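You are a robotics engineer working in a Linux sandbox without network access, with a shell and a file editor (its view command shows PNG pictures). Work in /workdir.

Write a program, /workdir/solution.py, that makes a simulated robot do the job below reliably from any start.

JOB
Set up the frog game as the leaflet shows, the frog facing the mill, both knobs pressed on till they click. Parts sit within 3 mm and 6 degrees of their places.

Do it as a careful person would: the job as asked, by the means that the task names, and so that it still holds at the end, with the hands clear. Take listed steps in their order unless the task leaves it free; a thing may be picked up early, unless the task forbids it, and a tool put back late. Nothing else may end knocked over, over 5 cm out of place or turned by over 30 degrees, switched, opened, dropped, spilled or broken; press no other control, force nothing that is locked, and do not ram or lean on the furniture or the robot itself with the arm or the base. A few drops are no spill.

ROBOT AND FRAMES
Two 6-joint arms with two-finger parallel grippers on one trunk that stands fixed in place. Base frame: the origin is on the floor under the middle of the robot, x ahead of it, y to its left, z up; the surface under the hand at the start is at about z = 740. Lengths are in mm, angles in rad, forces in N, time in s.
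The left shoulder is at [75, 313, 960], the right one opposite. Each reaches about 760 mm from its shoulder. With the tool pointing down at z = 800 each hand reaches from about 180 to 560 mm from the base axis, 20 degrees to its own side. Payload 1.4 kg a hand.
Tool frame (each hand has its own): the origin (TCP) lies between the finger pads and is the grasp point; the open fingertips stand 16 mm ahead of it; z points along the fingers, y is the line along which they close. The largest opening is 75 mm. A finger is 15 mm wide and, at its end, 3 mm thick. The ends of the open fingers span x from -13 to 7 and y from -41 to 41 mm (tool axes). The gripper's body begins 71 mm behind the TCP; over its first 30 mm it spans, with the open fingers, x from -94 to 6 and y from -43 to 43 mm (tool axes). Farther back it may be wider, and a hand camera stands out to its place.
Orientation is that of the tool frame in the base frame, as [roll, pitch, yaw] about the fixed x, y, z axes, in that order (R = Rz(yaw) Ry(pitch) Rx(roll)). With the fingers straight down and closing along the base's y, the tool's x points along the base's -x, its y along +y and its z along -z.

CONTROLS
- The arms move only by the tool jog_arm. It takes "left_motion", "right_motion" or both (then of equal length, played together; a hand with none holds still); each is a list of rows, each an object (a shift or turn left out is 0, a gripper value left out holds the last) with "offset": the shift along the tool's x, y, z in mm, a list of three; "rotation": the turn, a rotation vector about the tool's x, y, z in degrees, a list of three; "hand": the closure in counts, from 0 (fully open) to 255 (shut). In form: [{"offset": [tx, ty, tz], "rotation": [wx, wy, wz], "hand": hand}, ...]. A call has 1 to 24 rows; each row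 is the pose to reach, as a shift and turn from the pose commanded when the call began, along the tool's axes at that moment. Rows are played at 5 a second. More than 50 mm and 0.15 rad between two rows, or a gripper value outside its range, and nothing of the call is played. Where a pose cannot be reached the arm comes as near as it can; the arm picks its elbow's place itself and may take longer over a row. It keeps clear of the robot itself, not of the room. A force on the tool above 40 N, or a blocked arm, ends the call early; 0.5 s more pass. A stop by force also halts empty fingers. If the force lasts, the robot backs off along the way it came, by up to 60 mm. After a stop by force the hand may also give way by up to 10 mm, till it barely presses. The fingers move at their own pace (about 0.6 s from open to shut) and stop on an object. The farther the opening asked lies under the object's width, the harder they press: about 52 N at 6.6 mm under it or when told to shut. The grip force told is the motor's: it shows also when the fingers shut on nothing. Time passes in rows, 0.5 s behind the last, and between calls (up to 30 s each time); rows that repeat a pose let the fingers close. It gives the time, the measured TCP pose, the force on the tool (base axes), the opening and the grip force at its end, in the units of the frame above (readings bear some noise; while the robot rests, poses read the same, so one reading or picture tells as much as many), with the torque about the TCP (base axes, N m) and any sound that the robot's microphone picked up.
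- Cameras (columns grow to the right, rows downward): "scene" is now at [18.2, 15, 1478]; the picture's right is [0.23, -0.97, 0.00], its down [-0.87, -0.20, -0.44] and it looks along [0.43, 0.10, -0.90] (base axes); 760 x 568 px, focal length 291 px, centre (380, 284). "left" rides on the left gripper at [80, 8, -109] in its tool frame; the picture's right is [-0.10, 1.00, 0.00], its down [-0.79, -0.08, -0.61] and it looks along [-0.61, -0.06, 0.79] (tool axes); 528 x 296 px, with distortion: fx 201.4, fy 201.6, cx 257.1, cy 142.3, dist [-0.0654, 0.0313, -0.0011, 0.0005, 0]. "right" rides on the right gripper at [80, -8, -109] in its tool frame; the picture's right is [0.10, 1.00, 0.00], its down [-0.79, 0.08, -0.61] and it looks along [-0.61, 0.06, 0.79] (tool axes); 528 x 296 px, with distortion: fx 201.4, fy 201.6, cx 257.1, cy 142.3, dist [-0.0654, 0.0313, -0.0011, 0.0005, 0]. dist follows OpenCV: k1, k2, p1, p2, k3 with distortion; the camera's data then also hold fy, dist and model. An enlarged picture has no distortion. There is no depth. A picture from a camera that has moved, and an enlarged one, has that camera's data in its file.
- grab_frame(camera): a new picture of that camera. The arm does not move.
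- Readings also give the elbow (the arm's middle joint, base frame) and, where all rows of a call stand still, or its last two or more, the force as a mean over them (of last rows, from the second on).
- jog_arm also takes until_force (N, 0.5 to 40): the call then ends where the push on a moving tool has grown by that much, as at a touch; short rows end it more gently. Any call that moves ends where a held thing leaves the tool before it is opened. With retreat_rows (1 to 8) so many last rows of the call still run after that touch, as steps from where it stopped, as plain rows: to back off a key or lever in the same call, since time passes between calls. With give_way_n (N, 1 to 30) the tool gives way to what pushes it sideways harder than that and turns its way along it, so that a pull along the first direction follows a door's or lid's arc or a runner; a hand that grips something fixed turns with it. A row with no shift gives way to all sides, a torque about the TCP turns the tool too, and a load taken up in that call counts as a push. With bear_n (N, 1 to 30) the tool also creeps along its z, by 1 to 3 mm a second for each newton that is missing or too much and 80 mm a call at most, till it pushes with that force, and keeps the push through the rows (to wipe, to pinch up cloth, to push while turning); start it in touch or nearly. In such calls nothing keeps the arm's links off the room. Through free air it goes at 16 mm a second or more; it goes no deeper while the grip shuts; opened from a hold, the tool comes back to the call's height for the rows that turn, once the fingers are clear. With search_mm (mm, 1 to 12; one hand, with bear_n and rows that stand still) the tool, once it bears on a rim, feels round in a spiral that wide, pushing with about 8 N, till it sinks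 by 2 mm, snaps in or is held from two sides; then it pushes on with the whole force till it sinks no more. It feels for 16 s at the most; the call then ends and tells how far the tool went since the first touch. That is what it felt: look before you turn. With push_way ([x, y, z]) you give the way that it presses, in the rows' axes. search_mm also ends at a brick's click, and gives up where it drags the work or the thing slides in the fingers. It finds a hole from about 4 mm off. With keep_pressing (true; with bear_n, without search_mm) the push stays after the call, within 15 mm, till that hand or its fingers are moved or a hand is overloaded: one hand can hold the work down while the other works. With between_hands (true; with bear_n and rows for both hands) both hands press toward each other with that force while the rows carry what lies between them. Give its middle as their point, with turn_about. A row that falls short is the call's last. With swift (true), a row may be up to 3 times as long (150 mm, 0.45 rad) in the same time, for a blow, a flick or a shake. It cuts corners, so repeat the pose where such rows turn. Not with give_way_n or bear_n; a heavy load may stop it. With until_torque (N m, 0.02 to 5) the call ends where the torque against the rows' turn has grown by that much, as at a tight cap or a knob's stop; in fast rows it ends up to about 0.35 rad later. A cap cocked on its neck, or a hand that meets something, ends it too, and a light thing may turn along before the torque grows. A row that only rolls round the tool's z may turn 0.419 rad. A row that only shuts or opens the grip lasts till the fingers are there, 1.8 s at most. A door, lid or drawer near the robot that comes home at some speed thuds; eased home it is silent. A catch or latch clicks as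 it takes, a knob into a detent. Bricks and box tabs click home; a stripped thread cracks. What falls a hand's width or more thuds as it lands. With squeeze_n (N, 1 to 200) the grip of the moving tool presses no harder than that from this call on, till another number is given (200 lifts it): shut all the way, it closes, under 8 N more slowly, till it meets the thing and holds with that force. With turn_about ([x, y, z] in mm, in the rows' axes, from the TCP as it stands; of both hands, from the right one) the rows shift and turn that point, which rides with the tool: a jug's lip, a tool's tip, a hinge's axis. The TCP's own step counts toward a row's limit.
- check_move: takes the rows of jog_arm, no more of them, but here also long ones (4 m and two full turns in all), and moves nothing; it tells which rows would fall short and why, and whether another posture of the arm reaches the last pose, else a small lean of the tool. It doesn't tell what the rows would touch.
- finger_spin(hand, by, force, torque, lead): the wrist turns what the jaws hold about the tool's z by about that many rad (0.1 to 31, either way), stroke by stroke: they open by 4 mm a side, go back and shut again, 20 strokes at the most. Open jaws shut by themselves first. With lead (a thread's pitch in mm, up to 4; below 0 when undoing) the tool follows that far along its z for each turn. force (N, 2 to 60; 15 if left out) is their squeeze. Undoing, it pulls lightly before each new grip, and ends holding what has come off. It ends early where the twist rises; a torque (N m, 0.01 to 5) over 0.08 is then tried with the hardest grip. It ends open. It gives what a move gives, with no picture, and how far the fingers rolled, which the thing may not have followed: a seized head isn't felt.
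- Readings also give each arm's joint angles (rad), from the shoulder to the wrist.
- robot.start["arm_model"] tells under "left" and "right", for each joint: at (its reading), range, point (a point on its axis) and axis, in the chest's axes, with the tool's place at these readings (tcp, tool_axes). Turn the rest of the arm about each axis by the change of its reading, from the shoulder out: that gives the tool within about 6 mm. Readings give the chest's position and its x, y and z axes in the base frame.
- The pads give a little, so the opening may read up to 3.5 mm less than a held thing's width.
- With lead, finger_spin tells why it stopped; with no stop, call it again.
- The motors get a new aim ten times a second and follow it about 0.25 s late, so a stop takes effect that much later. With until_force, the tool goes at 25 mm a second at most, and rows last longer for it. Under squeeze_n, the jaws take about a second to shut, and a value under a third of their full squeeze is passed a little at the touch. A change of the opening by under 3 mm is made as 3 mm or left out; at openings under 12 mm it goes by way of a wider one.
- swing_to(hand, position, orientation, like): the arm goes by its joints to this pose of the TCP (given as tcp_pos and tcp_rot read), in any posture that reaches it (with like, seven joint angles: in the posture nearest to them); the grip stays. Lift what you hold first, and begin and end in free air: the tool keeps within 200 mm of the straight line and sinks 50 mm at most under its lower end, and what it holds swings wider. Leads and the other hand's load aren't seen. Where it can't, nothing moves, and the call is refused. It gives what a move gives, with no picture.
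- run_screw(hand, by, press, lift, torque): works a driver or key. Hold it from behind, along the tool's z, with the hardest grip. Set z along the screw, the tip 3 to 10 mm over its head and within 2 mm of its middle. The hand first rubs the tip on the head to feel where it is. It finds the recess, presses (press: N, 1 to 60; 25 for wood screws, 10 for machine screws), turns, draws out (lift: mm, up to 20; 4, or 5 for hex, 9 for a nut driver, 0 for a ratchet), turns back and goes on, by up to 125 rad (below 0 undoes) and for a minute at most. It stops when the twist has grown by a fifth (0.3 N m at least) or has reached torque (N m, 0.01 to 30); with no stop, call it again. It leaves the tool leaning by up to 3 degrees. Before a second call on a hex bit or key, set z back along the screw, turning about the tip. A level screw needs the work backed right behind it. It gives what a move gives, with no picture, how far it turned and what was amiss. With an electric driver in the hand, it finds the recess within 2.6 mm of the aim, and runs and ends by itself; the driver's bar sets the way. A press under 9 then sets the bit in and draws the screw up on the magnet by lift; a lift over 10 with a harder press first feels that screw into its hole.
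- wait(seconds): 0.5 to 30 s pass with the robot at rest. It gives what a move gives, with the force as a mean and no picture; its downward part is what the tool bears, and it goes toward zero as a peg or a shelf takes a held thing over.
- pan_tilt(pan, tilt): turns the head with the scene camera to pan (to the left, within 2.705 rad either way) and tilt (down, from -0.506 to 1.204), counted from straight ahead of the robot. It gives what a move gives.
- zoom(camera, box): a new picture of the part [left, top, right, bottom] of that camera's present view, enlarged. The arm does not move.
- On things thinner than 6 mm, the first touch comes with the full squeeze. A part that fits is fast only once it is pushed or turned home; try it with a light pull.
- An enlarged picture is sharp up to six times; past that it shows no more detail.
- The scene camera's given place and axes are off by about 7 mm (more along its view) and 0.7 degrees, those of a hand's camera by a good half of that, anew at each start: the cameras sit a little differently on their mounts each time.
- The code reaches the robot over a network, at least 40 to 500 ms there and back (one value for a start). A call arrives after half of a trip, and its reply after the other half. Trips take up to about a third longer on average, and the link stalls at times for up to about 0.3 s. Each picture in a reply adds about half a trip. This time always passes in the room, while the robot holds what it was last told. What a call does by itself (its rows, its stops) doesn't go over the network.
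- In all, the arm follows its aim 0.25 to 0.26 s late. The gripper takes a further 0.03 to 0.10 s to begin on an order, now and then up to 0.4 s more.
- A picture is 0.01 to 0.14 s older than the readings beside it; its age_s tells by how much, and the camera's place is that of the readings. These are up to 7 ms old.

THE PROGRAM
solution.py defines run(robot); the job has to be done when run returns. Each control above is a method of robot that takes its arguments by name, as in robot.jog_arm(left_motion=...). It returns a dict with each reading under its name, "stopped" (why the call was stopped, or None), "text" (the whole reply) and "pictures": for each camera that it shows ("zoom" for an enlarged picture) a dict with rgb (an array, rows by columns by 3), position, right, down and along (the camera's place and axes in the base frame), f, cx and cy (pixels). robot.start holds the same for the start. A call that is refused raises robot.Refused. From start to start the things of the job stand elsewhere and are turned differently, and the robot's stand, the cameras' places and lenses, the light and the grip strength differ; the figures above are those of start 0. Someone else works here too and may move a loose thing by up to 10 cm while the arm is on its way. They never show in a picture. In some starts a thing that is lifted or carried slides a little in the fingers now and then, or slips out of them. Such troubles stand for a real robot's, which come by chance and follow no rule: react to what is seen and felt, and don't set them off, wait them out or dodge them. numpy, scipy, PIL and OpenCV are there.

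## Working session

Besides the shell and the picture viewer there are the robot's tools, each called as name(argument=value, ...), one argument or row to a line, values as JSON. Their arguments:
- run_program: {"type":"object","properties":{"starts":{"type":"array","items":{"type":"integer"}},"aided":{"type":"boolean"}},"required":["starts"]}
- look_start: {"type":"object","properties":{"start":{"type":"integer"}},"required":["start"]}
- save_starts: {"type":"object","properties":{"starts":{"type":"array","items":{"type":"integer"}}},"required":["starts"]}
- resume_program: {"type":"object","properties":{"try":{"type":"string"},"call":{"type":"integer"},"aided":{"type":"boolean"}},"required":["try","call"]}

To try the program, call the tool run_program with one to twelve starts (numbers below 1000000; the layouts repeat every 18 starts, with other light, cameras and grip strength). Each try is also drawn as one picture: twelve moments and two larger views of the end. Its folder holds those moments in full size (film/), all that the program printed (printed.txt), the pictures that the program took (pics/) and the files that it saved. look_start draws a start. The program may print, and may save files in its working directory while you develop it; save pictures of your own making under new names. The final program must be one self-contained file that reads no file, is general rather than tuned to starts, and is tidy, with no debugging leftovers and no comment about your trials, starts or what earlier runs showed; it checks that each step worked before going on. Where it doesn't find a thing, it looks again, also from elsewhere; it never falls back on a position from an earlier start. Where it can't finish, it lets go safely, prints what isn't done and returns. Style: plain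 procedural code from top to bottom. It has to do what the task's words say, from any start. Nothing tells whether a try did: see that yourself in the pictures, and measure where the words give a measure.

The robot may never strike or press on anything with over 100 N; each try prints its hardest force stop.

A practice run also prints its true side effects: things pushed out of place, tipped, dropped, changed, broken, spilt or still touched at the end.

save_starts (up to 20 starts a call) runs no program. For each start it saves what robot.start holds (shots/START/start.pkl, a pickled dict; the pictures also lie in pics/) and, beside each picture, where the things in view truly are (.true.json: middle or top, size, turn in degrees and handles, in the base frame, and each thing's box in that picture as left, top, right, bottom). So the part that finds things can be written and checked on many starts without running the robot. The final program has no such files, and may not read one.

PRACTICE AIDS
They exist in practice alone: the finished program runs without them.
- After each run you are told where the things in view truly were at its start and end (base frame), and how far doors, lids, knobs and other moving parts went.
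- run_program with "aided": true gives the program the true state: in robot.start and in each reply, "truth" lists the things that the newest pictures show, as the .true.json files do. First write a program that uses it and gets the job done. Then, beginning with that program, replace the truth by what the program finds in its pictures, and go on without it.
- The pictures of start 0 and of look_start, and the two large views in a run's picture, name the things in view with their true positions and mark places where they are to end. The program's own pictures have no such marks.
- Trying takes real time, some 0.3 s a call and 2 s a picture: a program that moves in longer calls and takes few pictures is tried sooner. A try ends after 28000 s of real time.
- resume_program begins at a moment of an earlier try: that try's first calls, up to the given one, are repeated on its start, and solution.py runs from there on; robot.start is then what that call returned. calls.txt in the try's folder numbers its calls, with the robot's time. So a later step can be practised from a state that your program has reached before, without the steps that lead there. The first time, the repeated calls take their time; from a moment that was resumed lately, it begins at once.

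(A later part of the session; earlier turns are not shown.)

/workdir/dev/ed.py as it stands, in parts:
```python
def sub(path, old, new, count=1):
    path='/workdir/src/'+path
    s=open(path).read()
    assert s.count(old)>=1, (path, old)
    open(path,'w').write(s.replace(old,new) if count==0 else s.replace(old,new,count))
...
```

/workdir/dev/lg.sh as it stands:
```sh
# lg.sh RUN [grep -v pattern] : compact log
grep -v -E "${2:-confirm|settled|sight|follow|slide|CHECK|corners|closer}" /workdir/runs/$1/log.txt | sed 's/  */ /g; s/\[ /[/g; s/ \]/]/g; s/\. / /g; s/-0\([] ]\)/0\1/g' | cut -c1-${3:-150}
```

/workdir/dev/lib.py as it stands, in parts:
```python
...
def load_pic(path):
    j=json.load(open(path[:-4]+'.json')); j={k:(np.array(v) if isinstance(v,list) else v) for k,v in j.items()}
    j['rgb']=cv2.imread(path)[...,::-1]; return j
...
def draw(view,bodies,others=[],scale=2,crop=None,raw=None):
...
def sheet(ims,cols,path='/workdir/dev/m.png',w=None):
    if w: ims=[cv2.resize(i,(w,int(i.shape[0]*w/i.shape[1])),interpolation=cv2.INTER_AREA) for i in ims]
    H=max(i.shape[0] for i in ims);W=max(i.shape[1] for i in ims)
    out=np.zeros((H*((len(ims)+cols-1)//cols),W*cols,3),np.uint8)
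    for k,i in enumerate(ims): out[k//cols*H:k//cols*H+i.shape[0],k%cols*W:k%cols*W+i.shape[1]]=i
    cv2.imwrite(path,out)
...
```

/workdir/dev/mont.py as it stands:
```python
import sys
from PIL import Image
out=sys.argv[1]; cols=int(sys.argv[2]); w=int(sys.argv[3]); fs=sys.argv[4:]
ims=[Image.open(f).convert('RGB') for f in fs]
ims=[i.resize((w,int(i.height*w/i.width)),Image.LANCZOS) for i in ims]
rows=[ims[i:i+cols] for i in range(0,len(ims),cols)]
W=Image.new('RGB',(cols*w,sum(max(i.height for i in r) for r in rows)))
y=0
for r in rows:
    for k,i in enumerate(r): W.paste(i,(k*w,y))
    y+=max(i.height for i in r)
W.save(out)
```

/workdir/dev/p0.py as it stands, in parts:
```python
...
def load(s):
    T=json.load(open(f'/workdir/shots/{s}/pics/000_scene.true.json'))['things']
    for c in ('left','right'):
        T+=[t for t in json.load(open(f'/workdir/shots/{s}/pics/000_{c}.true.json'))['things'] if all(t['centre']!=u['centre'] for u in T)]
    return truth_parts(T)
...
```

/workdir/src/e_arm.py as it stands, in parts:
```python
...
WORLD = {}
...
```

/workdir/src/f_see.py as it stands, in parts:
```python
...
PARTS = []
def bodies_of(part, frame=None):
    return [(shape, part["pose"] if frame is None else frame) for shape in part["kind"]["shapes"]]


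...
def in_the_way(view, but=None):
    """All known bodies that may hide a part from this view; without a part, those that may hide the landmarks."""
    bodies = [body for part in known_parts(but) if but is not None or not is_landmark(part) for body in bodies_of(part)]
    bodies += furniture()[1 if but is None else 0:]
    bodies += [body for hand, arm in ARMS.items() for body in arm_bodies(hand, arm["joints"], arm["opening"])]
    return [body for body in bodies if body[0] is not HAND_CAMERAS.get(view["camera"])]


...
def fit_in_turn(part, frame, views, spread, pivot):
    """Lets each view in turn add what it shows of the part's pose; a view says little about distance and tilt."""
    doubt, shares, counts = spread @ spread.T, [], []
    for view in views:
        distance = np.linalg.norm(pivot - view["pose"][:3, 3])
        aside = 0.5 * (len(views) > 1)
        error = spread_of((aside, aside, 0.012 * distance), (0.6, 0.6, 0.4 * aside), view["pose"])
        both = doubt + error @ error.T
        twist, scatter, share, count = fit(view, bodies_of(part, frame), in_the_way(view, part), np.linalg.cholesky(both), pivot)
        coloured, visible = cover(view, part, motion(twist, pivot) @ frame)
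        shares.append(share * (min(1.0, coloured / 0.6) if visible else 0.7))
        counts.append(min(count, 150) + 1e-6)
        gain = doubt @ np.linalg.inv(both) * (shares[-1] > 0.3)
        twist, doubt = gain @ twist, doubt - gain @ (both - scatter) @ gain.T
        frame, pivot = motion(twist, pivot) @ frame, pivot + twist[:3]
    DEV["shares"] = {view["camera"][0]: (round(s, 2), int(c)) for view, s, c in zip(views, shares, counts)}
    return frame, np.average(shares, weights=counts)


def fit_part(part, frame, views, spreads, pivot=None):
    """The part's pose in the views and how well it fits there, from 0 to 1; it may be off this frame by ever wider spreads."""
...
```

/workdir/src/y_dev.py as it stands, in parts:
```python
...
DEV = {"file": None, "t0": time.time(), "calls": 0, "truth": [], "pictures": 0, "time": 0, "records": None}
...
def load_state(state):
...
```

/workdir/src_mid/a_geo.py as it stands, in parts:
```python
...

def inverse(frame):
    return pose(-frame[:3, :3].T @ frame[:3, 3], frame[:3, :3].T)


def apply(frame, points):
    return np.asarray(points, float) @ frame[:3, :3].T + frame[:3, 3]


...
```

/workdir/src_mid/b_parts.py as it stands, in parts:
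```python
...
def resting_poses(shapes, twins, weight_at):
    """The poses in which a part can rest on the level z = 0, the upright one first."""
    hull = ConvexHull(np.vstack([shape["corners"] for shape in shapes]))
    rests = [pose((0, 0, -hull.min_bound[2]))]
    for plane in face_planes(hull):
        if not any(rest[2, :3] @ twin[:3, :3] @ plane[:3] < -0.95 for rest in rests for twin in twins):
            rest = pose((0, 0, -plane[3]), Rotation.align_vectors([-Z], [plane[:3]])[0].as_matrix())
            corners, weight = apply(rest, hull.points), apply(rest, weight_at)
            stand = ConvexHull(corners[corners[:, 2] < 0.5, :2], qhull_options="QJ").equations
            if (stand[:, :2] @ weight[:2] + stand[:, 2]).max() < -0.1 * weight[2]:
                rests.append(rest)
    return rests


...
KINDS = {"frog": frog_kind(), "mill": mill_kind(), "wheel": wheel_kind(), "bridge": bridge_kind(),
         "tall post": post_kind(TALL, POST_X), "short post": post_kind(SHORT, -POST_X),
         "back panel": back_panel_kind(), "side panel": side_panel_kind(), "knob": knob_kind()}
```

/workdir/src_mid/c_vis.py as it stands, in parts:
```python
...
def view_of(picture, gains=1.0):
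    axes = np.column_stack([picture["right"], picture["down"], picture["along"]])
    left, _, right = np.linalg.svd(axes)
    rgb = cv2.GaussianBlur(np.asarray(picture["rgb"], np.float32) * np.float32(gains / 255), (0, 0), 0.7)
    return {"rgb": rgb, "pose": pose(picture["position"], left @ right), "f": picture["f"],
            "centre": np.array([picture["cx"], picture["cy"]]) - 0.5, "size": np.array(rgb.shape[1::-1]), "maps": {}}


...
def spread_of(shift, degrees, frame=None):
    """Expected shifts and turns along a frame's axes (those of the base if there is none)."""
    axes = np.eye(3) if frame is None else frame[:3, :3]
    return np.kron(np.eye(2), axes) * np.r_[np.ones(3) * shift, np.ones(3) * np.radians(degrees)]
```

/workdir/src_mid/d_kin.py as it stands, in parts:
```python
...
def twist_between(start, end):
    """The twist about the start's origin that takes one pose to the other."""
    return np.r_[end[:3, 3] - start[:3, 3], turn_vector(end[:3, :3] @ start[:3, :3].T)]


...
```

```bash
cd /workdir; grep TEXT runs/016_start12/log.txt | cut -c1-330 | awk '{k=$0; gsub(/[-0-9.]+/,"",k); if(!(k in s)){s[k]=1; print}}'; sh dev/lg.sh 016_start16 "settled|sight|follow|slide|CHECK|corners|TEXT| hold |sink|slid|dip" 170 | awk '$1>=790' | head -70
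```

```text
3 TEXT left joints allow a turn about the tool's z of: [1.571, -2.618]
4 TEXT right joints allow a turn about the tool's z of: [2.618, -1.571]
6 TEXT taken
76 TEXT left joints allow a turn about the tool's z of: [0.873, -3.316] | right joints allow a turn about the tool's z of: [3.316, -0.873]
359 TEXT right joints allow a turn about the tool's z of: [2.967, -1.047] | stopped in row 12 (right hand): the held thing left the tool; the commanded pose is now the measured one
610 TEXT left joints allow a turn about the tool's z of: [2.967, -1.222] | stopped in row 5 (left hand): the held thing left the tool; the commanded pose is now the measured one
1100 TEXT left hand out of reach, approached as far as the arm can: row 2 (row 2: the arm would meet the robot's body; short by 6.0 mm and 0.0 rad) | left joints allow a turn about the tool's z of: [0.0, -2.618]
1114 TEXT right hand out of reach, approached as far as the arm can: row 2 (row 2: the arm would meet the robot's body; short by 5.0 mm and 0.0 rad) | right joints allow a turn about the tool's z of: [2.618, 0.0]
791 fit measure_hold knob 0.82 0 ((r 0.83 69) (l 0.81 54)) [1.5 -0.1 0.4 0 1.8 -0.6] [-5.1 -0.1 2.3]
791 above [0 0 0.] [2.2 0.4 0.8]
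792 below [5.6 0.5 3.1]
794 fit measure_hold knob 0.65 2 ((l 0.79 49) (r 0.69 61)) [-7.5 1.4 2.6 6.4 36 5.1] [-2.3 1 0.9]
794 below [-2 1.7 6.1]
800 fit measure_hold knob 0.56 0 ((r 0.68 63) (l 0.42 57)) [2.3 -0.8 0.7 -3 -3.7 0.6] [-0.3 0.1 -1.4]
807 fit measure_hold knob 0.69 2 ((l 0.78 48) (r 0.77 69)) [-9 1.4 3.5 5.5 37.9 -2.5] [-0.3 0 -0.5]
807 SETBACK the knob sits askew in the hand
818 STEP knob at [102 -142.] 2
819 fit look_closer knob 0.86 0 ((s 0.86 71)) [5.5 8.1 0.1 0 0.1 1.5] [3.8 11.2 -0.1]
819 PLAN knob right 6.10 False 27 [-10.6 0 14.5] [9.9 0 1.4] (49 49)
821 fit come_to knob 0.81 0 ((r 0.81 89)) [-4.6 -10.6 0 -0.1 0 -0.1] [-0.8 0.5 -0.1]
821 SETBACK the knob is no longer where it was seen
825 confirm scene upright knob 98.62 [331.7 -521.8 740.] -177.90 ((knob 0.42)) [0.7 0.2 0.5]
826 confirm scene lying knob 107.15 [325.6 -501.3 760.9] -41.81 ((knob 0.67) (knob 0.89) (knob 0.67) (knob 0.60) (knob 0.62) (knob 0.55) (knob 0.53) (knob 0.59)) [3.9 11.
826 STEP knob at [102 -142.] 3
827 fit look_closer knob 0.87 0 ((s 0.87 71)) [0.4 1.4 0.1 0.1 0.1 -0.2] [4.2 13.1 -0.]
827 PLAN knob right 6.40 False 27 [-10.6 0 14.5] [9.9 0 1.4] (49 49)
829 fit come_to knob 0.79 0 ((r 0.79 89)) [-5.2 -12.7 0 -0.1 0 -0.1] [-1.1 0.4 0.]
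829 SETBACK the knob is no longer where it was seen
833 confirm scene upright knob 98.20 [331.9 -521.3 740.] -167.94 ((knob 0.41)) [0.9 0.6 0.5]
834 confirm scene lying knob 106.80 [325.6 -501.6 760.9] -41.50 ((knob 0.67) (knob 0.88) (knob 0.61) (knob 0.65) (knob 0.60) (knob 0.65) (knob 0.54) (knob 0.59)) [3.8 11.
834 STEP knob at [102 -142.] 4
835 fit look_closer knob 0.87 0 ((s 0.87 71)) [0.5 1.9 0.1 0.1 0.2 -0.2] [4.2 13.4 -0.]
835 PLAN knob right 6.44 False 27 [-10.6 0 14.5] [9.9 0 1.4] (49 49)
837 fit come_to knob 0.80 0 ((r 0.80 89)) [-5.2 -12.8 0.1 -0.2 -0.1 -0.1] [-1 0.5 0.1]
837 SETBACK the knob is no longer where it was seen
841 confirm scene upright knob 98.76 [332.3 -519.3 740.] -174.76 ((knob 0.39)) [1.3 2.6 0.5]
842 confirm scene lying knob 107.93 [325.5 -501.7 760.8] -41.89 ((knob 0.67) (knob 0.88) (knob 0.61) (knob 0.63) (knob 0.62) (knob 0.65) (knob 0.54) (knob 0.59)) [3.8 11.
842 STEP knob at [102 -142.] 5
843 fit look_closer knob 0.86 0 ((s 0.86 71)) [0.4 1.8 0.1 0.1 0.2 -0.2] [4.2 13.1 -0.]
843 PLAN knob right 6.37 False 27 [-10.6 0 14.5] [9.9 0 1.4] (49 49)
845 fit come_to knob 0.77 0 ((r 0.77 89)) [-5.2 -12.4 0 -0.1 0 -0.] [-1.1 0.7 -0.]
845 SETBACK the knob is no longer where it was seen
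849 confirm scene upright knob 99.04 [332.3 -519 740.] 173.53 ((knob 0.41)) [1.3 2.9 0.5]
850 confirm scene lying knob 107.74 [325.6 -501.6 760.9] -41.65 ((knob 0.69) (knob 0.88) (knob 0.60) (knob 0.65) (knob 0.69) (knob 0.61) (knob 0.53) (knob 0.59)) [3.8 11.
850 STEP knob at [102 -142.] 6
851 fit look_closer knob 0.86 0 ((s 0.86 71)) [0.5 1.8 0.1 0.1 0.2 -0.2] [4.2 13.3 -0.]
851 PLAN knob right 6.42 False 27 [-10.6 0 14.5] [9.9 0 1.4] (49 49)
853 fit come_to knob 0.79 0 ((r 0.79 89)) [-5 -12.5 0 -0.1 0 0.] [-0.7 0.8 0.]
853 SETBACK the knob is no longer where it was seen
857 confirm scene upright knob 99.20 [332 -520.8 740.] -172.11 ((knob 0.40)) [0.9 1.1 0.5]
858 confirm scene lying knob 108.03 [325.7 -501 761.] -41.07 ((knob 0.87) (knob 0.69) (knob 0.61) (knob 0.65) (knob 0.60) (knob 0.69) (knob 0.54) (knob 0.58)) [3.9 12.1 -
858 STEP knob at [102 -142.] 7
859 fit look_closer knob 0.88 0 ((s 0.88 71)) [0.4 1.3 0.1 0 0.1 -0.1] [4.2 13.3 -0.]
859 PLAN knob right 6.57 False 27 [-10.6 0 14.5] [9.9 0 1.4] (49 49)
861 fit come_to knob 0.80 0 ((r 0.80 89)) [-5.3 -12.8 0 -0.2 -0.1 -0.2] [-1.1 0.5 0.]
861 SETBACK the knob is no longer where it was seen
865 confirm scene upright knob 98.21 [331.6 -522.4 740.] -159.22 ((knob 0.39)) [0.6 -0.5 0.5]
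866 confirm scene lying knob 108.48 [325.6 -501.5 760.9] -41.62 ((knob 0.68) (knob 0.88) (knob 0.65) (knob 0.59) (knob 0.69) (knob 0.60) (knob 0.58) (knob 0.53)) [3.8 11.
866 STEP push 1
893 END (knob) 1046.60
```

```bash
cd /workdir; grep -E "STEP|SETBACK|DONE|HEARD|PLAN|miss|named|REFUSED|lost" runs/016_start12/log.txt | sed 's/  */ /g' | cut -c1-110 | awk '{printf "%s; ", $0} /DONE|SETBACK/{print ""}'
```

```text
55 STEP pull 1; 93 STEP frog at [44. 0.] 1; 94 PLAN frog right 12.01 True 38 [-22.7 0. 53.4] [ 8.8 0. -4.7] (60 60); 134 DONE frog True True; 
137 STEP mill at [-58. 0.] 1; 138 PLAN mill right 3.25 True 60 [-3.2 0. 39.1] [ 3.4 0. -9.4] (75.00 75.00); 217 DONE mill True True; 
220 STEP wheel at [-58. 0.] 1; 221 PLAN wheel right 2.01 True 27 [-0. 3.5 16.6] [ 0. -1.4 -9.9] (49 49); 260 DONE wheel False True; 
263 STEP wheel at [-58. 0.] 2; 264 PLAN wheel left 1.41 True 27 [-0. 2.1 9.9] [ 0. -0.3 -10. ] (49 49); 302 DONE wheel True True; 
305 STEP bridge at [-40. 86.] 1; 306 PLAN bridge right 0.63 True 18 [-0. 2.5 50.7] [ 0. -1.4 -9.9] (40 40); 344 DONE bridge True True; 
347 STEP bridge at [-40. -86.] 1; 348 PLAN bridge right 11.83 True 18 [-0. 4.5 47.1] [ 0. -8.8 -4.7] (40 40); 359 HEARD thud; 360 SETBACK the arm stopped: stopped in row 12 (right hand): the held thing left the tool; the commanded pose ; 
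367 STEP bridge at [-40. -86.] 2; 368 PLAN bridge right 13.16 False 64 [11.1 0. 25.2] [-10. 0. 0.7] (75.00 75.00); 391 DONE bridge False True; 
393 STEP bridge at [-40. -86.] 3; 394 PLAN bridge right 11.75 False 64 [-10.2 0. 28.5] [ 8.3 0. -5.6] (75.00 75.00); 417 DONE bridge False True; 
419 STEP bridge at [-40. -86.] 4; 420 PLAN bridge right 0.86 True 18 [-0. 2.5 50.7] [ 0. -1.4 -9.9] (40 40); 458 DONE bridge True True; 
461 STEP tall post at [ 102. -142.] 1; 462 PLAN tall post left 3.15 True 24 [-4.2 0. 57.5] [ 6.9 0. -7.2] (46 46); 501 DONE tall post True True; 
504 STEP tall post at [102. 142.] 1; 505 PLAN tall post left 1.37 True 24 [-3.8 0. 46.3] [ 5.3 0. -8.5] (46 46); 549 DONE tall post True True; 
552 STEP short post at [-102. -142.] 1; 553 PLAN short post left 0.72 True 24 [-2.9 0. 53.4] [ 2.4 0. -9.7] (46 46); 594 DONE short post True True; 
597 STEP short post at [-102. 142.] 1; 598 PLAN short post left 1.57 True 24 [-1.3 0. 54.3] [-1.7 0. -9.8] (46 46); 611 SETBACK the arm stopped: stopped in row 5 (left hand): the held thing left the tool; the commanded pose is; 
620 STEP short post at [-102. 142.] 2; 621 PLAN short post left 6.81 False 24 [-11.1 0. 48.8] [10. 0. -0.7] (46 46); 643 DONE short post False True; 
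645 STEP short post at [-102. 142.] 3; 646 PLAN short post left 7.66 True 24 [-10.2 0. 42.5] [ 8.3 0. -5.6] (46 46); 684 DONE short post True True; 
687 STEP back panel at [102. 0.] 1; 688 PLAN back panel left 1.65 True 6 [-0. 33.6 74.7] [ 0. -4.4 -9. ] (28 28); 774 DONE back panel True True; 
777 STEP side panel at [ 0. -142.] 1; 778 PLAN side panel left 3.43 True 6 [-4.2 0. 47.5] [ 6.9 0. -7.2] (28 28); 834 DONE side panel True True; 
837 STEP side panel at [ 0. 142.] 1; 838 PLAN side panel left 0.50 True 6 [-2.5 0. 49.7] [ 1.4 0. -9.9] (28 28); 893 DONE side panel True True; 
896 STEP knob at [102. 142.] 1; 897 PLAN knob right 4.46 True 27 [-8.3 0. 25.4] [ 6.2 0. -7.9] (49 49); 990 HEARD snap; 999 DONE knob True True; 
1002 STEP knob at [ 102. -142.] 1; 1003 PLAN knob right 1.60 True 27 [-3.5 0. 28.6] [ 1.4 0. -9.9] (49 49); 1079 HEARD snap; 1089 DONE knob True True; 
1092 STEP push 1; 1123 travel miss left [ 3. -12.8 29.8] [250. 520. 985.]; 1124 SETBACK the left arm fell short; 
1125 travel miss right [10. 2.1 34. ] [ 250. -520. 985.]; 1126 SETBACK in recovery the right arm fell short; 
1128 STEP push 2; 
```

```bash
cd /workdir; sh dev/lg.sh 016_start16 "settled|sight|follow|slide|CHECK|corners|TEXT| hold |sink|slid|dip" 170 | awk '$1>=690 && $1<791' | head -60; ls runs/016_start16/fit_{7[7-9]?,8[0-2]?}_*knob* | tr '\n' ' ' | sed 's/runs.016_start16.//g'
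```

```text
691 fit come_to knob 0.82 0 ((r 0.82 89)) [-1 -1.2 -0.6 0.1 0 1.4] [-0.6 -1.1 0.2]
693 grasp 25.60 27
696 fit measure_hold knob 0.71 0 ((r 0.71 68) (s 0.00 0)) [-1.8 0.7 -0.3 1.2 3.8 2.3] [-0.4 -0.6 0.4]
697 watch left 33 0.81 [-194.9 10.1 96.] [5.7 -5.7 -6.]
704 fit measure_hold knob 0.75 0 ((r 0.75 68) (l 0.76 57)) [0.1 1.2 -0.4 2.1 0 2.4] [-0.8 -1.8 2.4]
706 fit onto_peg tall post 0.86 0 ((l 0.87 150) (r 0.85 150)) [0.2 -0.8 -0.3 0 -0.1 -0.] [-0.1 -1.2 0.2]
706 peg [0.1 -0.8 -0.3]
711 fit measure_hold knob 0.79 0 ((l 0.80 56) (r 0.79 67)) [0.3 0.2 0.8 0.9 -0.3 -2.4] [-3.9 -0.5 1.6]
711 above [0 0 0.] [0.4 0.9 1.4]
712 below [3.5 5.3 7.4]
714 fit measure_hold knob 0.77 0 ((r 0.77 68) (l 0.77 56)) [0.3 0.3 0.7 -0.4 0.1 -0.7] [-3 -0.6 0.8]
714 below [3.4 5.8 8.6]
718 fit measure_hold knob 0.78 0 ((r 0.80 68) (l 0.75 58)) [-0.8 -0.9 -0.8 0 0.1 6.] [-0.9 -2.5 2.]
726 fit measure_hold knob 0.78 0 ((r 0.80 68) (l 0.75 59)) [0.2 0.1 -0.3 0.4 0 -1.3] [-2.7 -0.5 1.5]
726 above [0 0 0.] [-1.5 -0.3 -2.7]
727 below [-0.1 -1.1 -0.6]
729 fit measure_hold knob 0.79 0 ((r 0.85 67) (l 0.72 56)) [0.2 -0.4 -0.1 -1.6 0 -4.9] [-1.1 -0.9 1.9]
729 below [0 -1.2 -0.3]
730 press 4 [0.8 0.4 -1.1] [0.2 -0.2 -0.6] [1.5 -0.1 8.]
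731 press 10 [-1.5 -1.6 -4.7] [-0.5 0.1 -0.3] [-2.8 -2.2 12.]
732 press 15 [-1.6 -2.8 -7.3] [-0.7 0.3 -0.4] [-1.4 -1.5 18.1]
733 HEARD snap
733 press 20 [-4.1 -5.7 -11.9] [-1.5 0.9 -0.4] [0.5 -0.5 23.4]
743 fit look_closer knob 0.82 0 ((l 0.75 79) (s 0.88 87)) [-2.4 -1 -0.1 0.1 2.4 2.9] [-3 -0.4 1.4]
743 DONE knob True True
746 STEP knob at [102 -142.] 1
747 fit look_closer knob 0.94 0 ((s 0.94 88)) [0 0.2 0 0 -0.1 -0.1] [0.4 5.6 0.5]
747 PLAN knob right 1.67 True 27 [-4.6 0 28.2] [2.4 0 -9.7] (49 49)
749 fit come_to knob 0.87 0 ((r 0.87 87)) [-0.7 -6.4 0.6 -0.3 0 -0.2] [-0.3 -0.8 1.1]
751 fit come_to knob 0.84 0 ((r 0.84 89)) [-0.1 -0.5 0.1 -0.1 0 1.5] [-0.5 -1.2 1.3]
754 grasp 25.60 27
757 fit measure_hold knob 0.85 0 ((s 0.90 61) (r 0.82 76)) [-0.1 0.7 -0.3 0.4 -0.2 1.] [-0.7 -0.3 1.1]
758 watch left 34 0.81 [-88.7 173.8 96.] [-2.1 -7.7 -6.]
763 fit measure_hold knob 0.85 0 ((r 0.88 76) (l 0.81 56)) [-2.5 -0.1 1.6 0.3 0 0.3] [-3.8 0.5 3.]
765 fit onto_peg tall post 0.85 0 ((l 0.77 150) (r 0.93 150)) [0.2 -0.2 -0.9 0 -0.1 -0.2] [0.4 -0.6 -0.4]
765 peg [0.1 -0.2 -0.9]
770 fit measure_hold knob 0.86 0 ((l 0.87 55) (r 0.84 76)) [-1.1 -0.3 1.2 -0.2 0.5 -1.8] [-4.8 -0.6 4.2]
775 fit measure_hold knob 0.80 0 ((r 0.82 74) (l 0.78 55)) [-1.7 -0.2 0.4 0 4.5 1.3] [-5 -0.9 3.5]
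783 fit measure_hold knob 0.81 0 ((l 0.81 54) (r 0.81 70)) [-4 -0.1 1.1 -0.2 13 1.] [-5.2 -1 4.1]
fit_770_left_knob.jpg fit_774_right_knob.jpg fit_775_left_knob.jpg fit_782_right_knob.jpg fit_783_left_knob.jpg fit_790_right_knob.jpg fit_791_left_knob.jpg fit_793_right_knob.jpg fit_794_left_knob.jpg fit_799_right_knob.jpg fit_800_left_knob.jpg fit_806_right_knob.jpg fit_807_left_knob.jpg fit_819_scene_knob.jpg fit_821_right_knob.jpg fit_827_scene_knob.jpg fit_829_right_knob.jpg 
```

```bash
cd /workdir/runs/016_start16; python /workdir/dev/mont.py /workdir/dev/m.png 3 440 fit_774_right_knob.jpg fit_775_left_knob.jpg fit_790_right_knob.jpg fit_791_left_knob.jpg fit_793_right_knob.jpg fit_794_left_knob.jpg fit_819_scene_knob.jpg fit_821_right_knob.jpg fit_747_scene_knob.jpg
```

```text
(no output)
```

View /workdir/dev/m.png

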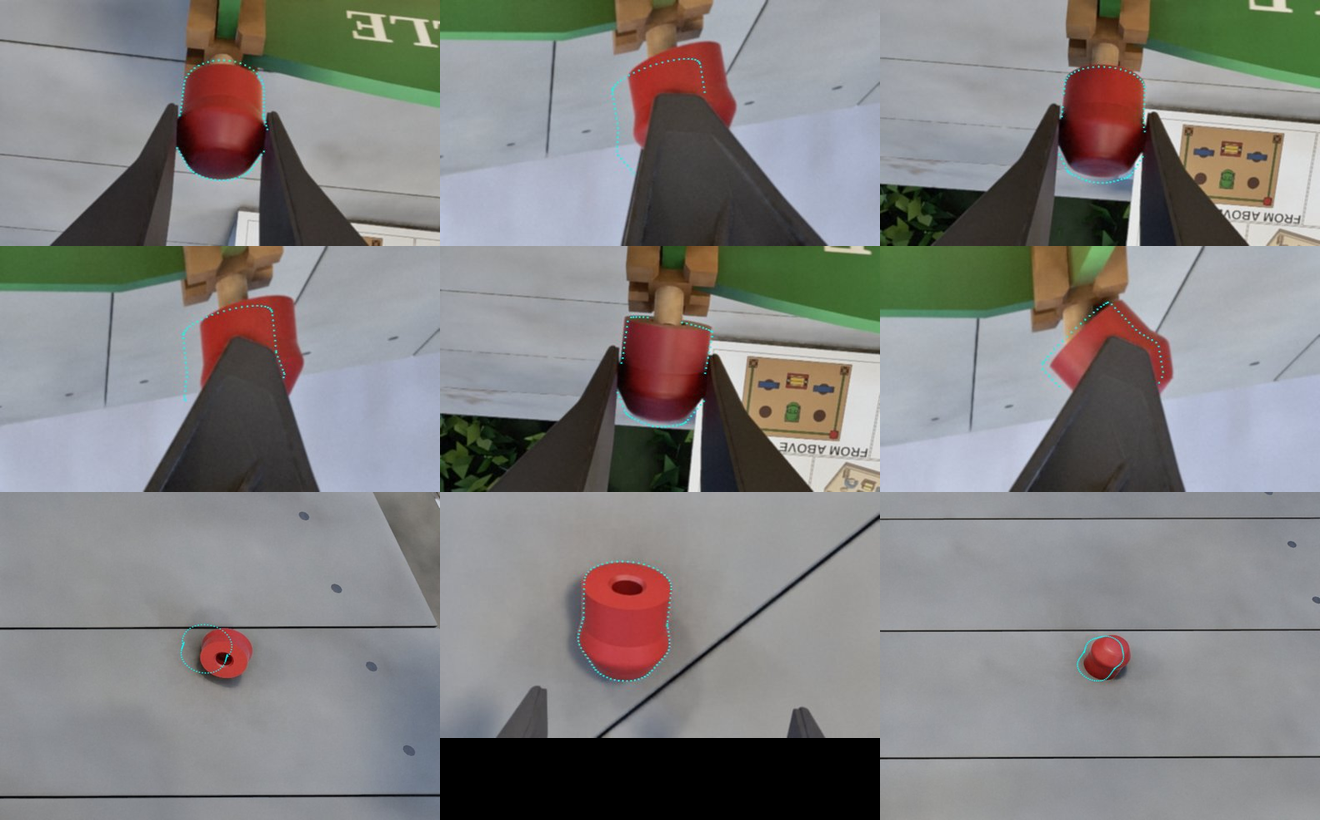

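```bash
cd /workdir; cat > /tmp/e4.py <<'EOF'
exec(open('/workdir/dev/ed.py').read())
sub('f_see.py','''        distance = np.linalg.norm(pivot - view["pose"][:3, 3])
        aside = 0.5 * (len(views) > 1)
        error = spread_of((aside, aside, 0.012 * distance), (0.6, 0.6, 0.4 * aside), view["pose"])''','''        ray, aside = pivot - view["pose"][:3, 3], 0.5 * (len(views) > 1)
        error = spread_of((aside, aside, 0.012 * np.linalg.norm(ray)), (0.6, 0.6, 0.4 * aside), rotation_onto(Z, ray))''')
sub('a_geo.py','''def inverse(frame):''','''def rotation_onto(start, end):
    return Rotation.align_vectors([end], [start])[0].as_matrix()


def inverse(frame):''')
sub('b_parts.py','Rotation.align_vectors([-Z], [plane[:3]])[0].as_matrix()','rotation_onto(plane[:3], -Z)')
EOF
python /tmp/e4.py
cat > dev/rp.py <<'EOF'
# offline replay of recorded fits:  exec this, then  for r in records(run): redo(r)
exec(open('/workdir/dev/lib.py').read())
import functools
@functools.lru_cache(None)
def zooms(run):
    calls=[l.split() for l in open('/workdir/runs/%s/calls.txt'%run)]
    z=[int(c[0]) for c in calls if c[0].isdigit() and c[-1]=='zoom']
    pics=sorted(glob.glob('/workdir/runs/%s/pics/*_zoom.png'%run),key=lambda p:int(p.split('/')[-1].split('_')[0]))
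    z=z[len(z)-len(pics):]
    return dict(zip(z,pics))
def records(run,who=None,name=None,lo=0,hi=1e9):
    f=open('/workdir/runs/%s/records.pkl'%run,'rb')
    while True:
        try: r=pickle.load(f)
        except EOFError: return
        r['run']=run; r['name']=r['state']['parts'][r['part']]['name']; r['call']=r['state']['calls']
        if (who is None or r['who'] in who) and (name is None or r['name'] in name) and lo<=r['call']<=hi: yield r
def load_view(run,v):
    w=view_of(load_pic(zooms(run)[v['call']]),WORLD['gains'][v['camera']])
    return dict(v,rgb=w['rgb'],maps={})
def setup(r):
    WORLD.clear(); load_state(r['state'])
    return PARTS[r['part']],[load_view(r['run'],v) for v in r['views']]
def err(r,frame):
    if isinstance(r['truth'],str): return np.full(3,np.nan)
    m=KINDS[r['name']]['hull']['middle']
    return r['truth']+apply(frame,m)-apply(r['best'][0],m)
def redo(r):
    part,views=setup(r)
    frame,share=fit_part(part,r['frame'],views,r['spreads'],r['pivot'])
    return frame,share,part,views
EOF
cat > dev/r1.py <<'EOF'
exec(open('/workdir/dev/rp.py').read())
import collections
S=collections.defaultdict(list)
for run in sys.argv[1].split(','):
  for r in records(run,who=sys.argv[2].split(',')):
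    if len(sys.argv)>3 and r['name'] not in sys.argv[3].split(','): continue
    frame,share,part,views=redo(r)
    S[r['who'],r['name'],len(views)].append(np.r_[err(r,r['best'][0]),r['best'][1],err(r,frame),share])
for k,v in S.items():
    v=np.array(v); print(k,len(v),'old',np.nanmean(v[:,:3],0).round(1),np.nanstd(v[:,:3],0).round(1),'%.2f'%v[:,3].mean(),'new',np.nanmean(v[:,4:7],0).round(1),np.nanstd(v[:,4:7],0).round(1),'%.2f'%v[:,7].mean(),'max %.1f'%np.nanmax(np.linalg.norm(v[:,4:7],axis=1)))
EOF
export OMP_NUM_THREADS=1; (time python dev/r1.py 016_start16 measure_hold,look_closer) > dev/o1.txt 2>&1 & (python dev/r1.py 016_start12 measure_hold,look_closer > dev/o2.txt 2>&1); wait; cat dev/o1.txt dev/o2.txt | sed 's/  */ /g'
```

```text
('look_closer', 'frog', 1) 1 old [ 1. -0.1 -0.5] [0. 0. 0.] 0.79 new [-0.3 1.8 -0.5] [0. 0. 0.] 0.79 max 1.9
('measure_hold', 'frog', 2) 4 old [ 0.6 -0.1 -0.3] [0.2 0.8 0.9] 0.73 new [-0.1 0. -0. ] [0.2 1. 0.6] 0.73 max 1.8
('look_closer', 'frog', 2) 1 old [ 0. -0.1 -0.1] [0. 0. 0.] 0.65 new [-0.6 -0.4 0.4] [0. 0. 0.] 0.65 max 0.8
('look_closer', 'mill', 1) 2 old [ 0.9 -0.5 -0. ] [0.3 0.1 0. ] 0.89 new [ 0.9 -0.5 -0. ] [0.3 0.1 0. ] 0.89 max 1.4
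('measure_hold', 'mill', 2) 4 old [-0.5 -0.5 0. ] [0.5 0.6 0.1] 0.85 new [-0.2 -0.4 0. ] [0.5 0.6 0.2] 0.85 max 1.5
('look_closer', 'mill', 2) 1 old [-0.2 -0.5 -0.5] [0. 0. 0.] 0.87 new [-0.1 -0.3 -0.1] [0. 0. 0.] 0.87 max 0.3
('look_closer', 'wheel', 1) 1 old [ 0.1 -3. 0.3] [0. 0. 0.] 0.63 new [ 0.5 -0.8 0.3] [0. 0. 0.] 0.63 max 1.0
('measure_hold', 'wheel', 2) 5 old [-0.7 -0.8 -1. ] [0.7 0.6 0.4] 0.68 new [-0.5 -0.4 -0.7] [0.5 0.3 0.2] 0.69 max 1.2
('look_closer', 'wheel', 2) 1 old [-1.1 -0.7 -1.2] [0. 0. 0.] 0.79 new [-0.5 -0.2 -0.3] [0. 0. 0.] 0.79 max 0.7
('look_closer', 'bridge', 1) 2 old [ 1.7 -0.9 -0. ] [0. 1.3 0. ] 0.86 new [ 1.6 -0. -0.1] [0.2 0.3 0. ] 0.86 max 1.9
('measure_hold', 'bridge', 2) 8 old [ 0.5 -0.6 0.7] [0.7 1.1 0.9] 0.82 new [ 0.6 -0.7 0.9] [0.6 0.6 0.9] 0.83 max 2.4
('look_closer', 'bridge', 2) 2 old [-0.9 -0.4 -0.5] [0. 1.8 0.5] 0.76 new [ 0.3 -0.6 -0.1] [0.3 0.2 0.2] 0.76 max 0.8
('look_closer', 'tall post', 1) 2 old [-1. 1.3 0.5] [0.1 0.1 0. ] 0.81 new [-1. 1.1 0.5] [0.1 0.2 0. ] 0.82 max 1.8
('measure_hold', 'tall post', 2) 8 old [ 0.2 0.3 -0.1] [1. 1.4 1. ] 0.87 new [ 0.4 0.4 -0.2] [0.9 1.3 0.9] 0.86 max 2.8
('look_closer', 'tall post', 2) 2 old [-1.6 -0.4 0.5] [0.5 0.1 0.1] 0.83 new [-0.7 -0.2 0.4] [0.5 0.2 0.2] 0.83 max 1.3
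('look_closer', 'short post', 1) 2 old [-1.3 0.3 0. ] [0.2 0.2 0. ] 0.96 new [-1.4 0.5 0. ] [0.2 0.1 0. ] 0.96 max 1.7
('measure_hold', 'short post', 2) 8 old [-0.7 -0.1 0.3] [0.6 0.6 0.4] 0.87 new [-0.6 -0. 0.3] [0.6 0.6 0.3] 0.87 max 1.7
('look_closer', 'short post', 2) 2 old [ 0. -0.6 0.5] [0.2 0.5 0.3] 0.95 new [-0.1 -0.6 0.4] [0.2 0.3 0.4] 0.95 max 0.9
('look_closer', 'back panel', 1) 1 old [-0. 3.8 -0. ] [0. 0. 0.] 0.95 new [-0.7 1.2 -0.1] [0. 0. 0.] 0.95 max 1.4
('measure_hold', 'back panel', 2) 8 old [ 0.5 -0. 0.2] [0.6 0.6 0.6] 0.87 new [0.4 0.1 0.2] [0.8 0.5 0.6] 0.87 max 2.0
('look_closer', 'back panel', 2) 1 old [-0.2 0.1 -0.4] [0. 0. 0.] 0.86 new [-0.2 -0. -0.3] [0. 0. 0.] 0.86 max 0.3
('look_closer', 'side panel', 1) 3 old [ 0.2 3. -0. ] [0.2 0.1 0. ] 0.95 new [-0.6 0.9 -0.1] [0.1 0. 0. ] 0.95 max 1.1
('measure_hold', 'side panel', 2) 17 old [-0.4 -0.5 0.4] [0.7 1.1 0.6] 0.86 new [-0.7 -0.6 0.6] [0.7 0.9 0.6] 0.85 max 3.1
('look_closer', 'side panel', 2) 2 old [-1.1 -0.1 0.4] [0.2 0.6 0. ] 0.93 new [-1.4 -0.2 0.9] [0.3 0.3 0.2] 0.93 max 2.0
('look_closer', 'knob', 1) 8 old [ 3.4 11. 0.1] [1.3 3.3 0.3] 0.88 new [ 0.7 -0. 0.2] [0.2 0.3 0.2] 0.89 max 1.5
('measure_hold', 'knob', 2) 16 old [-2.5 -0.5 1.7] [1.8 0.8 1.5] 0.77 new [-1. -0. 0.7] [1. 0.5 0.9] 0.77 max 3.8
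('look_closer', 'knob', 2) 1 old [-3. -0.4 1.4] [0. 0. 0.] 0.82 new [-1.7 0.7 0.3] [0. 0. 0.] 0.82 max 1.9

real	0m41.728s
user	0m40.527s
sys	0m0.551s
('look_closer', 'frog', 1) 1 old [13.9 -7.7 -0.5] [0. 0. 0.] 0.83 new [11.6 -6.5 -0.5] [0. 0. 0.] 0.82 max 13.3
('measure_hold', 'frog', 2) 4 old [ 0.2 -1.4 0.5] [0.4 1.5 0.8] 0.63 new [ 0.3 -1.4 0.4] [0.3 1.5 0.8] 0.62 max 4.3
('look_closer', 'frog', 2) 1 old [-0.2 -0.4 -0. ] [0. 0. 0.] 0.73 new [-0.1 -0.3 0.1] [0. 0. 0.] 0.73 max 0.4
('look_closer', 'mill', 1) 1 old [ 0.2 -1.6 -0. ] [0. 0. 0.] 0.88 new [-0. -1.2 -0. ] [0. 0. 0.] 0.88 max 1.2
('measure_hold', 'mill', 2) 10 old [-0.6 -0.6 0.1] [0.6 0.7 0.5] 0.88 new [-0.5 -0.5 0. ] [0.7 0.7 0.4] 0.88 max 2.4
('look_closer', 'mill', 2) 1 old [ 0.1 -0.3 0.1] [0. 0. 0.] 0.92 new [ 0. -0.3 0. ] [0. 0. 0.] 0.92 max 0.3
('look_closer', 'wheel', 1) 2 old [ 1.1 -0.4 -1.1] [1.3 0.3 1.4] 0.71 new [ 0.7 -0.4 -1.1] [0.9 0.1 1.4] 0.71 max 3.0
('measure_hold', 'wheel', 2) 10 old [ 0.1 -0.9 -0.7] [1.1 1.1 1.2] 0.72 new [-0.1 -0.8 -0.5] [0.8 0.8 1.2] 0.74 max 3.0
('look_closer', 'wheel', 2) 2 old [ 2. -0.1 -2.3] [0.6 0.2 0.2] 0.80 new [ 0.4 -0.3 -0.8] [0.6 0.1 0.3] 0.80 max 1.5
('look_closer', 'bridge', 1) 7 old [-0. -2.4 -0. ] [0.6 1.5 0. ] 0.83 new [ 0.1 -1.3 -0. ] [0.6 0.7 0. ] 0.83 max 2.1
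('measure_hold', 'bridge', 2) 13 old [-0.2 -0.5 0.7] [0.9 2. 1.1] 0.83 new [-0.2 -0.6 0.8] [0.8 1.2 1.2] 0.82 max 4.4
('look_closer', 'bridge', 2) 2 old [-0.4 -0.8 -0.2] [0.3 0.9 0.1] 0.83 new [ 0.2 -0.5 0.6] [0.2 0.4 0.2] 0.83 max 0.9
('look_closer', 'tall post', 1) 2 old [0.9 0.4 0.5] [0.5 0.5 0.1] 0.83 new [ 0.7 -0.1 0.5] [0.3 0.1 0.1] 0.83 max 1.1
('measure_hold', 'tall post', 2) 8 old [ 0.3 -0.9 0.3] [0.6 0.8 0.7] 0.89 new [ 0.3 -0.8 0.3] [0.7 0.8 0.7] 0.89 max 2.5
('look_closer', 'tall post', 2) 2 old [-0.6 -0.8 0.2] [0.2 0.1 0.1] 0.87 new [-0.6 -0.8 -0. ] [0.1 0.2 0.1] 0.87 max 1.2
('look_closer', 'short post', 1) 5 old [ 0.2 -0.7 0. ] [0.2 0.6 0. ] 0.92 new [ 0.2 -0.2 0. ] [0.4 0.2 0. ] 0.92 max 0.6
('measure_hold', 'short post', 2) 11 old [0. 0.5 0.4] [0.8 1.3 0.4] 0.91 new [0.2 0.3 0.1] [0.8 1.2 0.6] 0.91 max 2.6
('look_closer', 'short post', 2) 2 old [ 0.1 -0.3 0.4] [0.3 0.3 0.1] 0.94 new [-0.1 -0.4 0.2] [0.5 0. 0.1] 0.94 max 0.8
('look_closer', 'back panel', 1) 1 old [ 1.6 2.7 -0.1] [0. 0. 0.] 0.96 new [ 0.8 0.5 -0.1] [0. 0. 0.] 0.96 max 1.0
('measure_hold', 'back panel', 2) 14 old [ 0.2 -0.9 0.1] [0.5 0.8 0.4] 0.91 new [ 0.1 -0.5 0.1] [0.5 0.6 0.3] 0.91 max 1.7
('look_closer', 'back panel', 2) 1 old [-0.3 -0.8 0.4] [0. 0. 0.] 0.91 new [-0.3 -0.4 0.1] [0. 0. 0.] 0.92 max 0.5
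('look_closer', 'side panel', 1) 2 old [ 1.8 2.3 -0. ] [0.2 0.2 0. ] 0.94 new [ 0.8 0.1 -0.1] [0.1 0. 0. ] 0.95 max 0.9
('measure_hold', 'side panel', 2) 16 old [ 0.2 -0.8 0.6] [1. 0.6 0.5] 0.90 new [-0.1 -0.8 0.8] [0.5 0.6 0.5] 0.91 max 2.2
('look_closer', 'side panel', 2) 2 old [-0.7 -0.5 0.3] [0.1 0.1 0.5] 0.97 new [-1. -0.5 0.6] [0.4 0.1 0.2] 0.92 max 1.7
('look_closer', 'knob', 1) 2 old [-0. 3.6 0.6] [1.2 0.6 0. ] 0.92 new [-0.7 -0.6 0.6] [0.2 0. 0. ] 0.90 max 1.3
('measure_hold', 'knob', 2) 31 old [-3. -1.4 2.4] [2.8 1.1 1.4] 0.75 new [-2.2 -0.7 1.8] [2.7 0.6 1.3] 0.76 max 10.9
('look_closer', 'knob', 2) 2 old [-2.9 -0.7 1.8] [0.1 1.6 0.1] 0.85 new [-1.1 -0.8 0.3] [0.3 0.1 0.3] 0.84 max 1.8
```

```bash
cd /workdir; cat > dev/r2.py <<'EOF'
# r2.py RUN who name lo hi [step]: redo + sheet
exec(open('/workdir/dev/rp.py').read())
run,who,name,lo,hi=sys.argv[1:6]; step=int(sys.argv[6]) if len(sys.argv)>6 else 1
ims=[]
for k,r in enumerate(records(run,who.split(','),name.split(','),int(lo),int(hi))):
    frame,share,part,views=redo(r)
    print(r['call'],r['who'],'%.2f'%share,DEV['shares'],(twist_between(r['frame'],frame)*[1,1,1,57,57,57]).round(1),'prior',err(r,r['frame']).round(1),'err',err(r,frame).round(1))
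    if k%step==0: ims+=[draw(v,bodies_of(part,frame),in_the_way(v,part),1) for v in views]
sheet(ims[:16],4,w=330)
EOF
python dev/r2.py 016_start12 measure_hold,onto_peg "knob,tall post" 896 1090 5 | sed 's/  */ /g;s/np.float64//g'; grep -E "above|below" runs/016_start12/log.txt | awk '$1>896' | sed 's/  */ /g' | tr '\n' ';'
```

```text
908 measure_hold 0.85 {'s': ((0.94), 33), 'r': ((0.79), 68)} [-0.3 -0.3 0.2 -1.3 1.1 1.8] prior [-1.2 -0.4 0.6] err [-1.2 -0.4 0.8]
916 measure_hold 0.81 {'l': ((0.84), 53), 'r': ((0.78), 68)} [-0.2 0.3 0.1 0.5 0.3 1.2] prior [ 0.3 -1.6 1.7] err [ 0.2 -1.4 1.8]
918 onto_peg 0.85 {'r': ((0.84), 150), 'l': ((0.86), 150)} [ 0.4 -0.4 -0.7 -0. -0.1 0.3] prior [ 0.6 -0.7 0.5] err [ 0.9 -1.1 -0.2]
924 measure_hold 0.83 {'l': ((0.81), 57), 'r': ((0.81), 66)} [ 0.5 0.7 -0.1 0.5 -0.5 -0.7] prior [-2.2 -0.7 2.8] err [-1.8 -0.1 2.6]
927 measure_hold 0.81 {'l': ((0.76), 53), 'r': ((0.79), 67)} [ 1. 1.4 0.4 -1. -0.9 7.1] prior [-3.2 -2.4 1.3] err [-2.3 -0.8 1.7]
931 measure_hold 0.82 {'l': ((0.82), 55), 'r': ((0.82), 68)} [-0.2 2.6 -1.5 1.5 1.2 4. ] prior [-0.7 -3.8 2.9] err [-0.5 -1.7 1.3]
936 measure_hold 0.81 {'l': ((0.82), 56), 'r': ((0.81), 68)} [ 0.2 1.4 -0.8 0.1 0.5 2.3] prior [-2. -2.6 2.3] err [-1.6 -1.2 1.5]
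939 measure_hold 0.78 {'l': ((0.76), 56), 'r': ((0.71), 75)} [ 1.3 1.1 0.6 -1. -1.1 -2.3] prior [-3.3 -1.8 0.9] err [-2.3 -0.4 1.5]
943 measure_hold 0.84 {'l': ((0.87), 56), 'r': ((0.79), 68)} [ 0.6 1.9 -1.6 -1. -0.5 2.4] prior [-1. -3.3 3.4] err [-0.5 -1.1 1.9]
947 measure_hold 0.83 {'l': ((0.86), 52), 'r': ((0.78), 68)} [ 0.2 1.5 -0.5 0.5 0.2 1.2] prior [-1.9 -2.2 2.4] err [-1.6 -0.8 1.9]
950 measure_hold 0.76 {'l': ((0.8), 54), 'r': ((0.72), 67)} [0.8 2.1 0.3 0.2 0.1 3.7] prior [-3.6 -2.5 0.4] err [-2.8 -0.5 0.6]
954 measure_hold 0.77 {'l': ((0.8), 55), 'r': ((0.73), 68)} [-0.2 0.2 -0.8 -1.3 0.4 4.4] prior [-0.4 -1.3 2.3] err [-0.4 -0.8 1.5]
962 measure_hold 0.80 {'l': ((0.81), 55), 'r': ((0.78), 69)} [-0.1 1.4 -0.2 2.3 0.7 4. ] prior [-1.6 -1.1 1.7] err [-1.5 -0.3 1.5]
967 measure_hold 0.79 {'l': ((0.84), 55), 'r': ((0.71), 71)} [ 1.3 1.4 -0.6 -0.5 -1.2 1.3] prior [-2.3 -1.9 2. ] err [-1.3 -0.4 1.4]
971 measure_hold 0.81 {'l': ((0.84), 56), 'r': ((0.75), 66)} [ 0.2 1.3 -0.4 -0. -0.3 4.1] prior [-0.3 -2.7 1.6] err [-0.1 -1.5 1.2]
974 measure_hold 0.75 {'l': ((0.74), 56), 'r': ((0.76), 67)} [ 0.5 2.3 -0.1 0.3 0.3 5.1] prior [-0.7 -3.9 0.6] err [-0. -1.7 0.5]
978 measure_hold 0.76 {'l': ((0.77), 56), 'r': ((0.72), 66)} [-1.5 0. -0.9 0.2 1.9 5.4] prior [ 0.4 -1. 2.4] err [-0.6 -1. 1.4]
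985 measure_hold 0.76 {'l': ((0.83), 56), 'r': ((0.73), 68)} [ 0.4 0.9 -0.3 0.2 -0.4 2.1] prior [-2.1 -1.1 1.6] err [-1.9 -0.2 1.3]
988 measure_hold 0.79 {'l': ((0.84), 56), 'r': ((0.73), 68)} [ 0.6 0.9 -0.3 -0.6 -0.8 2.7] prior [-2.8 -1.2 2.6] err [-2.5 -0.2 2.3]
1013 measure_hold 0.91 {'r': ((0.87), 74), 's': ((0.96), 57)} [-0.1 0.3 0.6 0. -1.4 1. ] prior [-0.4 -0.4 0. ] err [-0.9 -0.1 0.6]
1020 measure_hold 0.84 {'l': ((0.8), 56), 'r': ((0.87), 74)} [ 0.3 -0.2 0.3 -0.1 0.8 2.2] prior [-0.9 -0.7 0.8] err [-0.4 -0.9 1.1]
1022 onto_peg 0.91 {'l': ((0.86), 150), 'r': ((0.96), 150)} [ 0.6 0. -1.2 0. -0.2 -0.1] prior [-0.6 -0.7 0.5] err [-0.1 -0.7 -0.7]
1029 measure_hold 0.84 {'l': ((0.81), 55), 'r': ((0.87), 74)} [ 3.1 -0.2 -1.5 -0.2 0.3 1.7] prior [-4.2 -1. 3.4] err [-1.1 -1.2 1.9]
1035 measure_hold 0.86 {'r': ((0.89), 74), 'l': ((0.83), 55)} [ 3.5 -0.2 -1.8 -0.4 0.1 -2.3] prior [-4.8 -0.9 3.6] err [-1.3 -1. 1.8]
1038 measure_hold 0.51 {'l': ((0.43), 54), 'r': ((0.42), 38)} [-5.2 1. 1.6 3.2 8.9 -1. ] prior [-4.2 0.5 2.1] err [-7.1 0.7 3.5]
1042 measure_hold 0.46 {'l': ((0.3), 47), 'r': ((0.34), 50)} [-2. 0.1 1.3 0.4 4.1 -0.5] prior [-6.9 -0.2 3.8] err [-7.9 -0.2 5. ]
1049 measure_hold 0.52 {'l': ((0.29), 49), 'r': ((0.65), 76)} [ 3.4 -0.2 -0. -0.4 0.6 -0.1] prior [-8.3 -0.5 4.3] err [-4.7 -0.7 4.3]
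1052 measure_hold 0.55 {'l': ((0.23), 42), 'r': ((0.7), 81)} [ 0.2 -0.1 0.1 -0.1 -1.2 1.4] prior [-10. -1. 3.9] err [-10. -1.1 4. ]
1056 measure_hold 0.49 {'l': ((0.27), 48), 'r': ((0.65), 78)} [-0.3 0.1 -0.1 -0.1 -0.6 0.3] prior [-8.4 -1. 4.9] err [-8.9 -1. 4.9]
1064 measure_hold 0.69 {'l': ((0.8), 48), 'r': ((0.75), 63)} [ 0. 0.4 -1.2 2.1 36. 1.7] prior [-9.2 -0.7 4.8] err [-0.7 -0.7 0.8]
1068 measure_hold 0.76 {'l': ((0.84), 55), 'r': ((0.67), 62)} [ 5.4 0.3 0.2 -0.1 -1.5 2.7] prior [-5.1 -0.5 -0.1] err [-0.1 -0.1 0.1]
1073 measure_hold 0.81 {'l': ((0.8), 51), 'r': ((0.81), 63)} [ 0.7 0.4 0.2 0.5 -0.5 4.8] prior [-1. -0.3 0.2] err [-0.5 -0.1 0.4]
1076 measure_hold 0.82 {'l': ((0.79), 54), 'r': ((0.85), 64)} [ 0.4 0.1 0.5 0.2 -0.5 2.2] prior [-0.6 0.1 0.1] err [-0.3 0.2 0.6]
924 above [0. 0. 0.] [-1.4 0.7 0.8];925 below [2.8 6. 8.5];927 below [ 3.3 6.6 10. ];936 above [0. 0. 0.] [-1. 0.8 0.1];937 below [3.3 5.5 8.2];939 below [ 3.9 5.8 10.1];947 above [1.2 0. 0. ] [0.3 0.3 1.4];948 below [4.6 7.3 8.6];950 below [4.9 9. 9.7];971 above [0. 1.2 0. ] [0. 1.6 1.7];972 below [2.2 5.5 7.9];974 below [3.2 8.5 8.2];985 above [-1.2 -0. -0. ] [-1.4 -0.1 0.8];986 below [-1.6 -0.3 -0.2];988 below [-2.4 -0.3 0.8];1035 above [0. 0. 0.] [-0.5 -0.3 1.7];1036 below [8.7 0.3 2. ];1038 below [3.9 1.3 3.8];1049 above [0. 0. 0.] [0.3 0.2 0.8];1050 below [3. 0.7 4.9];1052 below [3.3 0.7 5.2];1073 above [1.2 0. 0. ] [2.8 0.5 0.2];1074 below [-0.1 1. 0.7];1076 below [0.6 1.1 1.8];
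```

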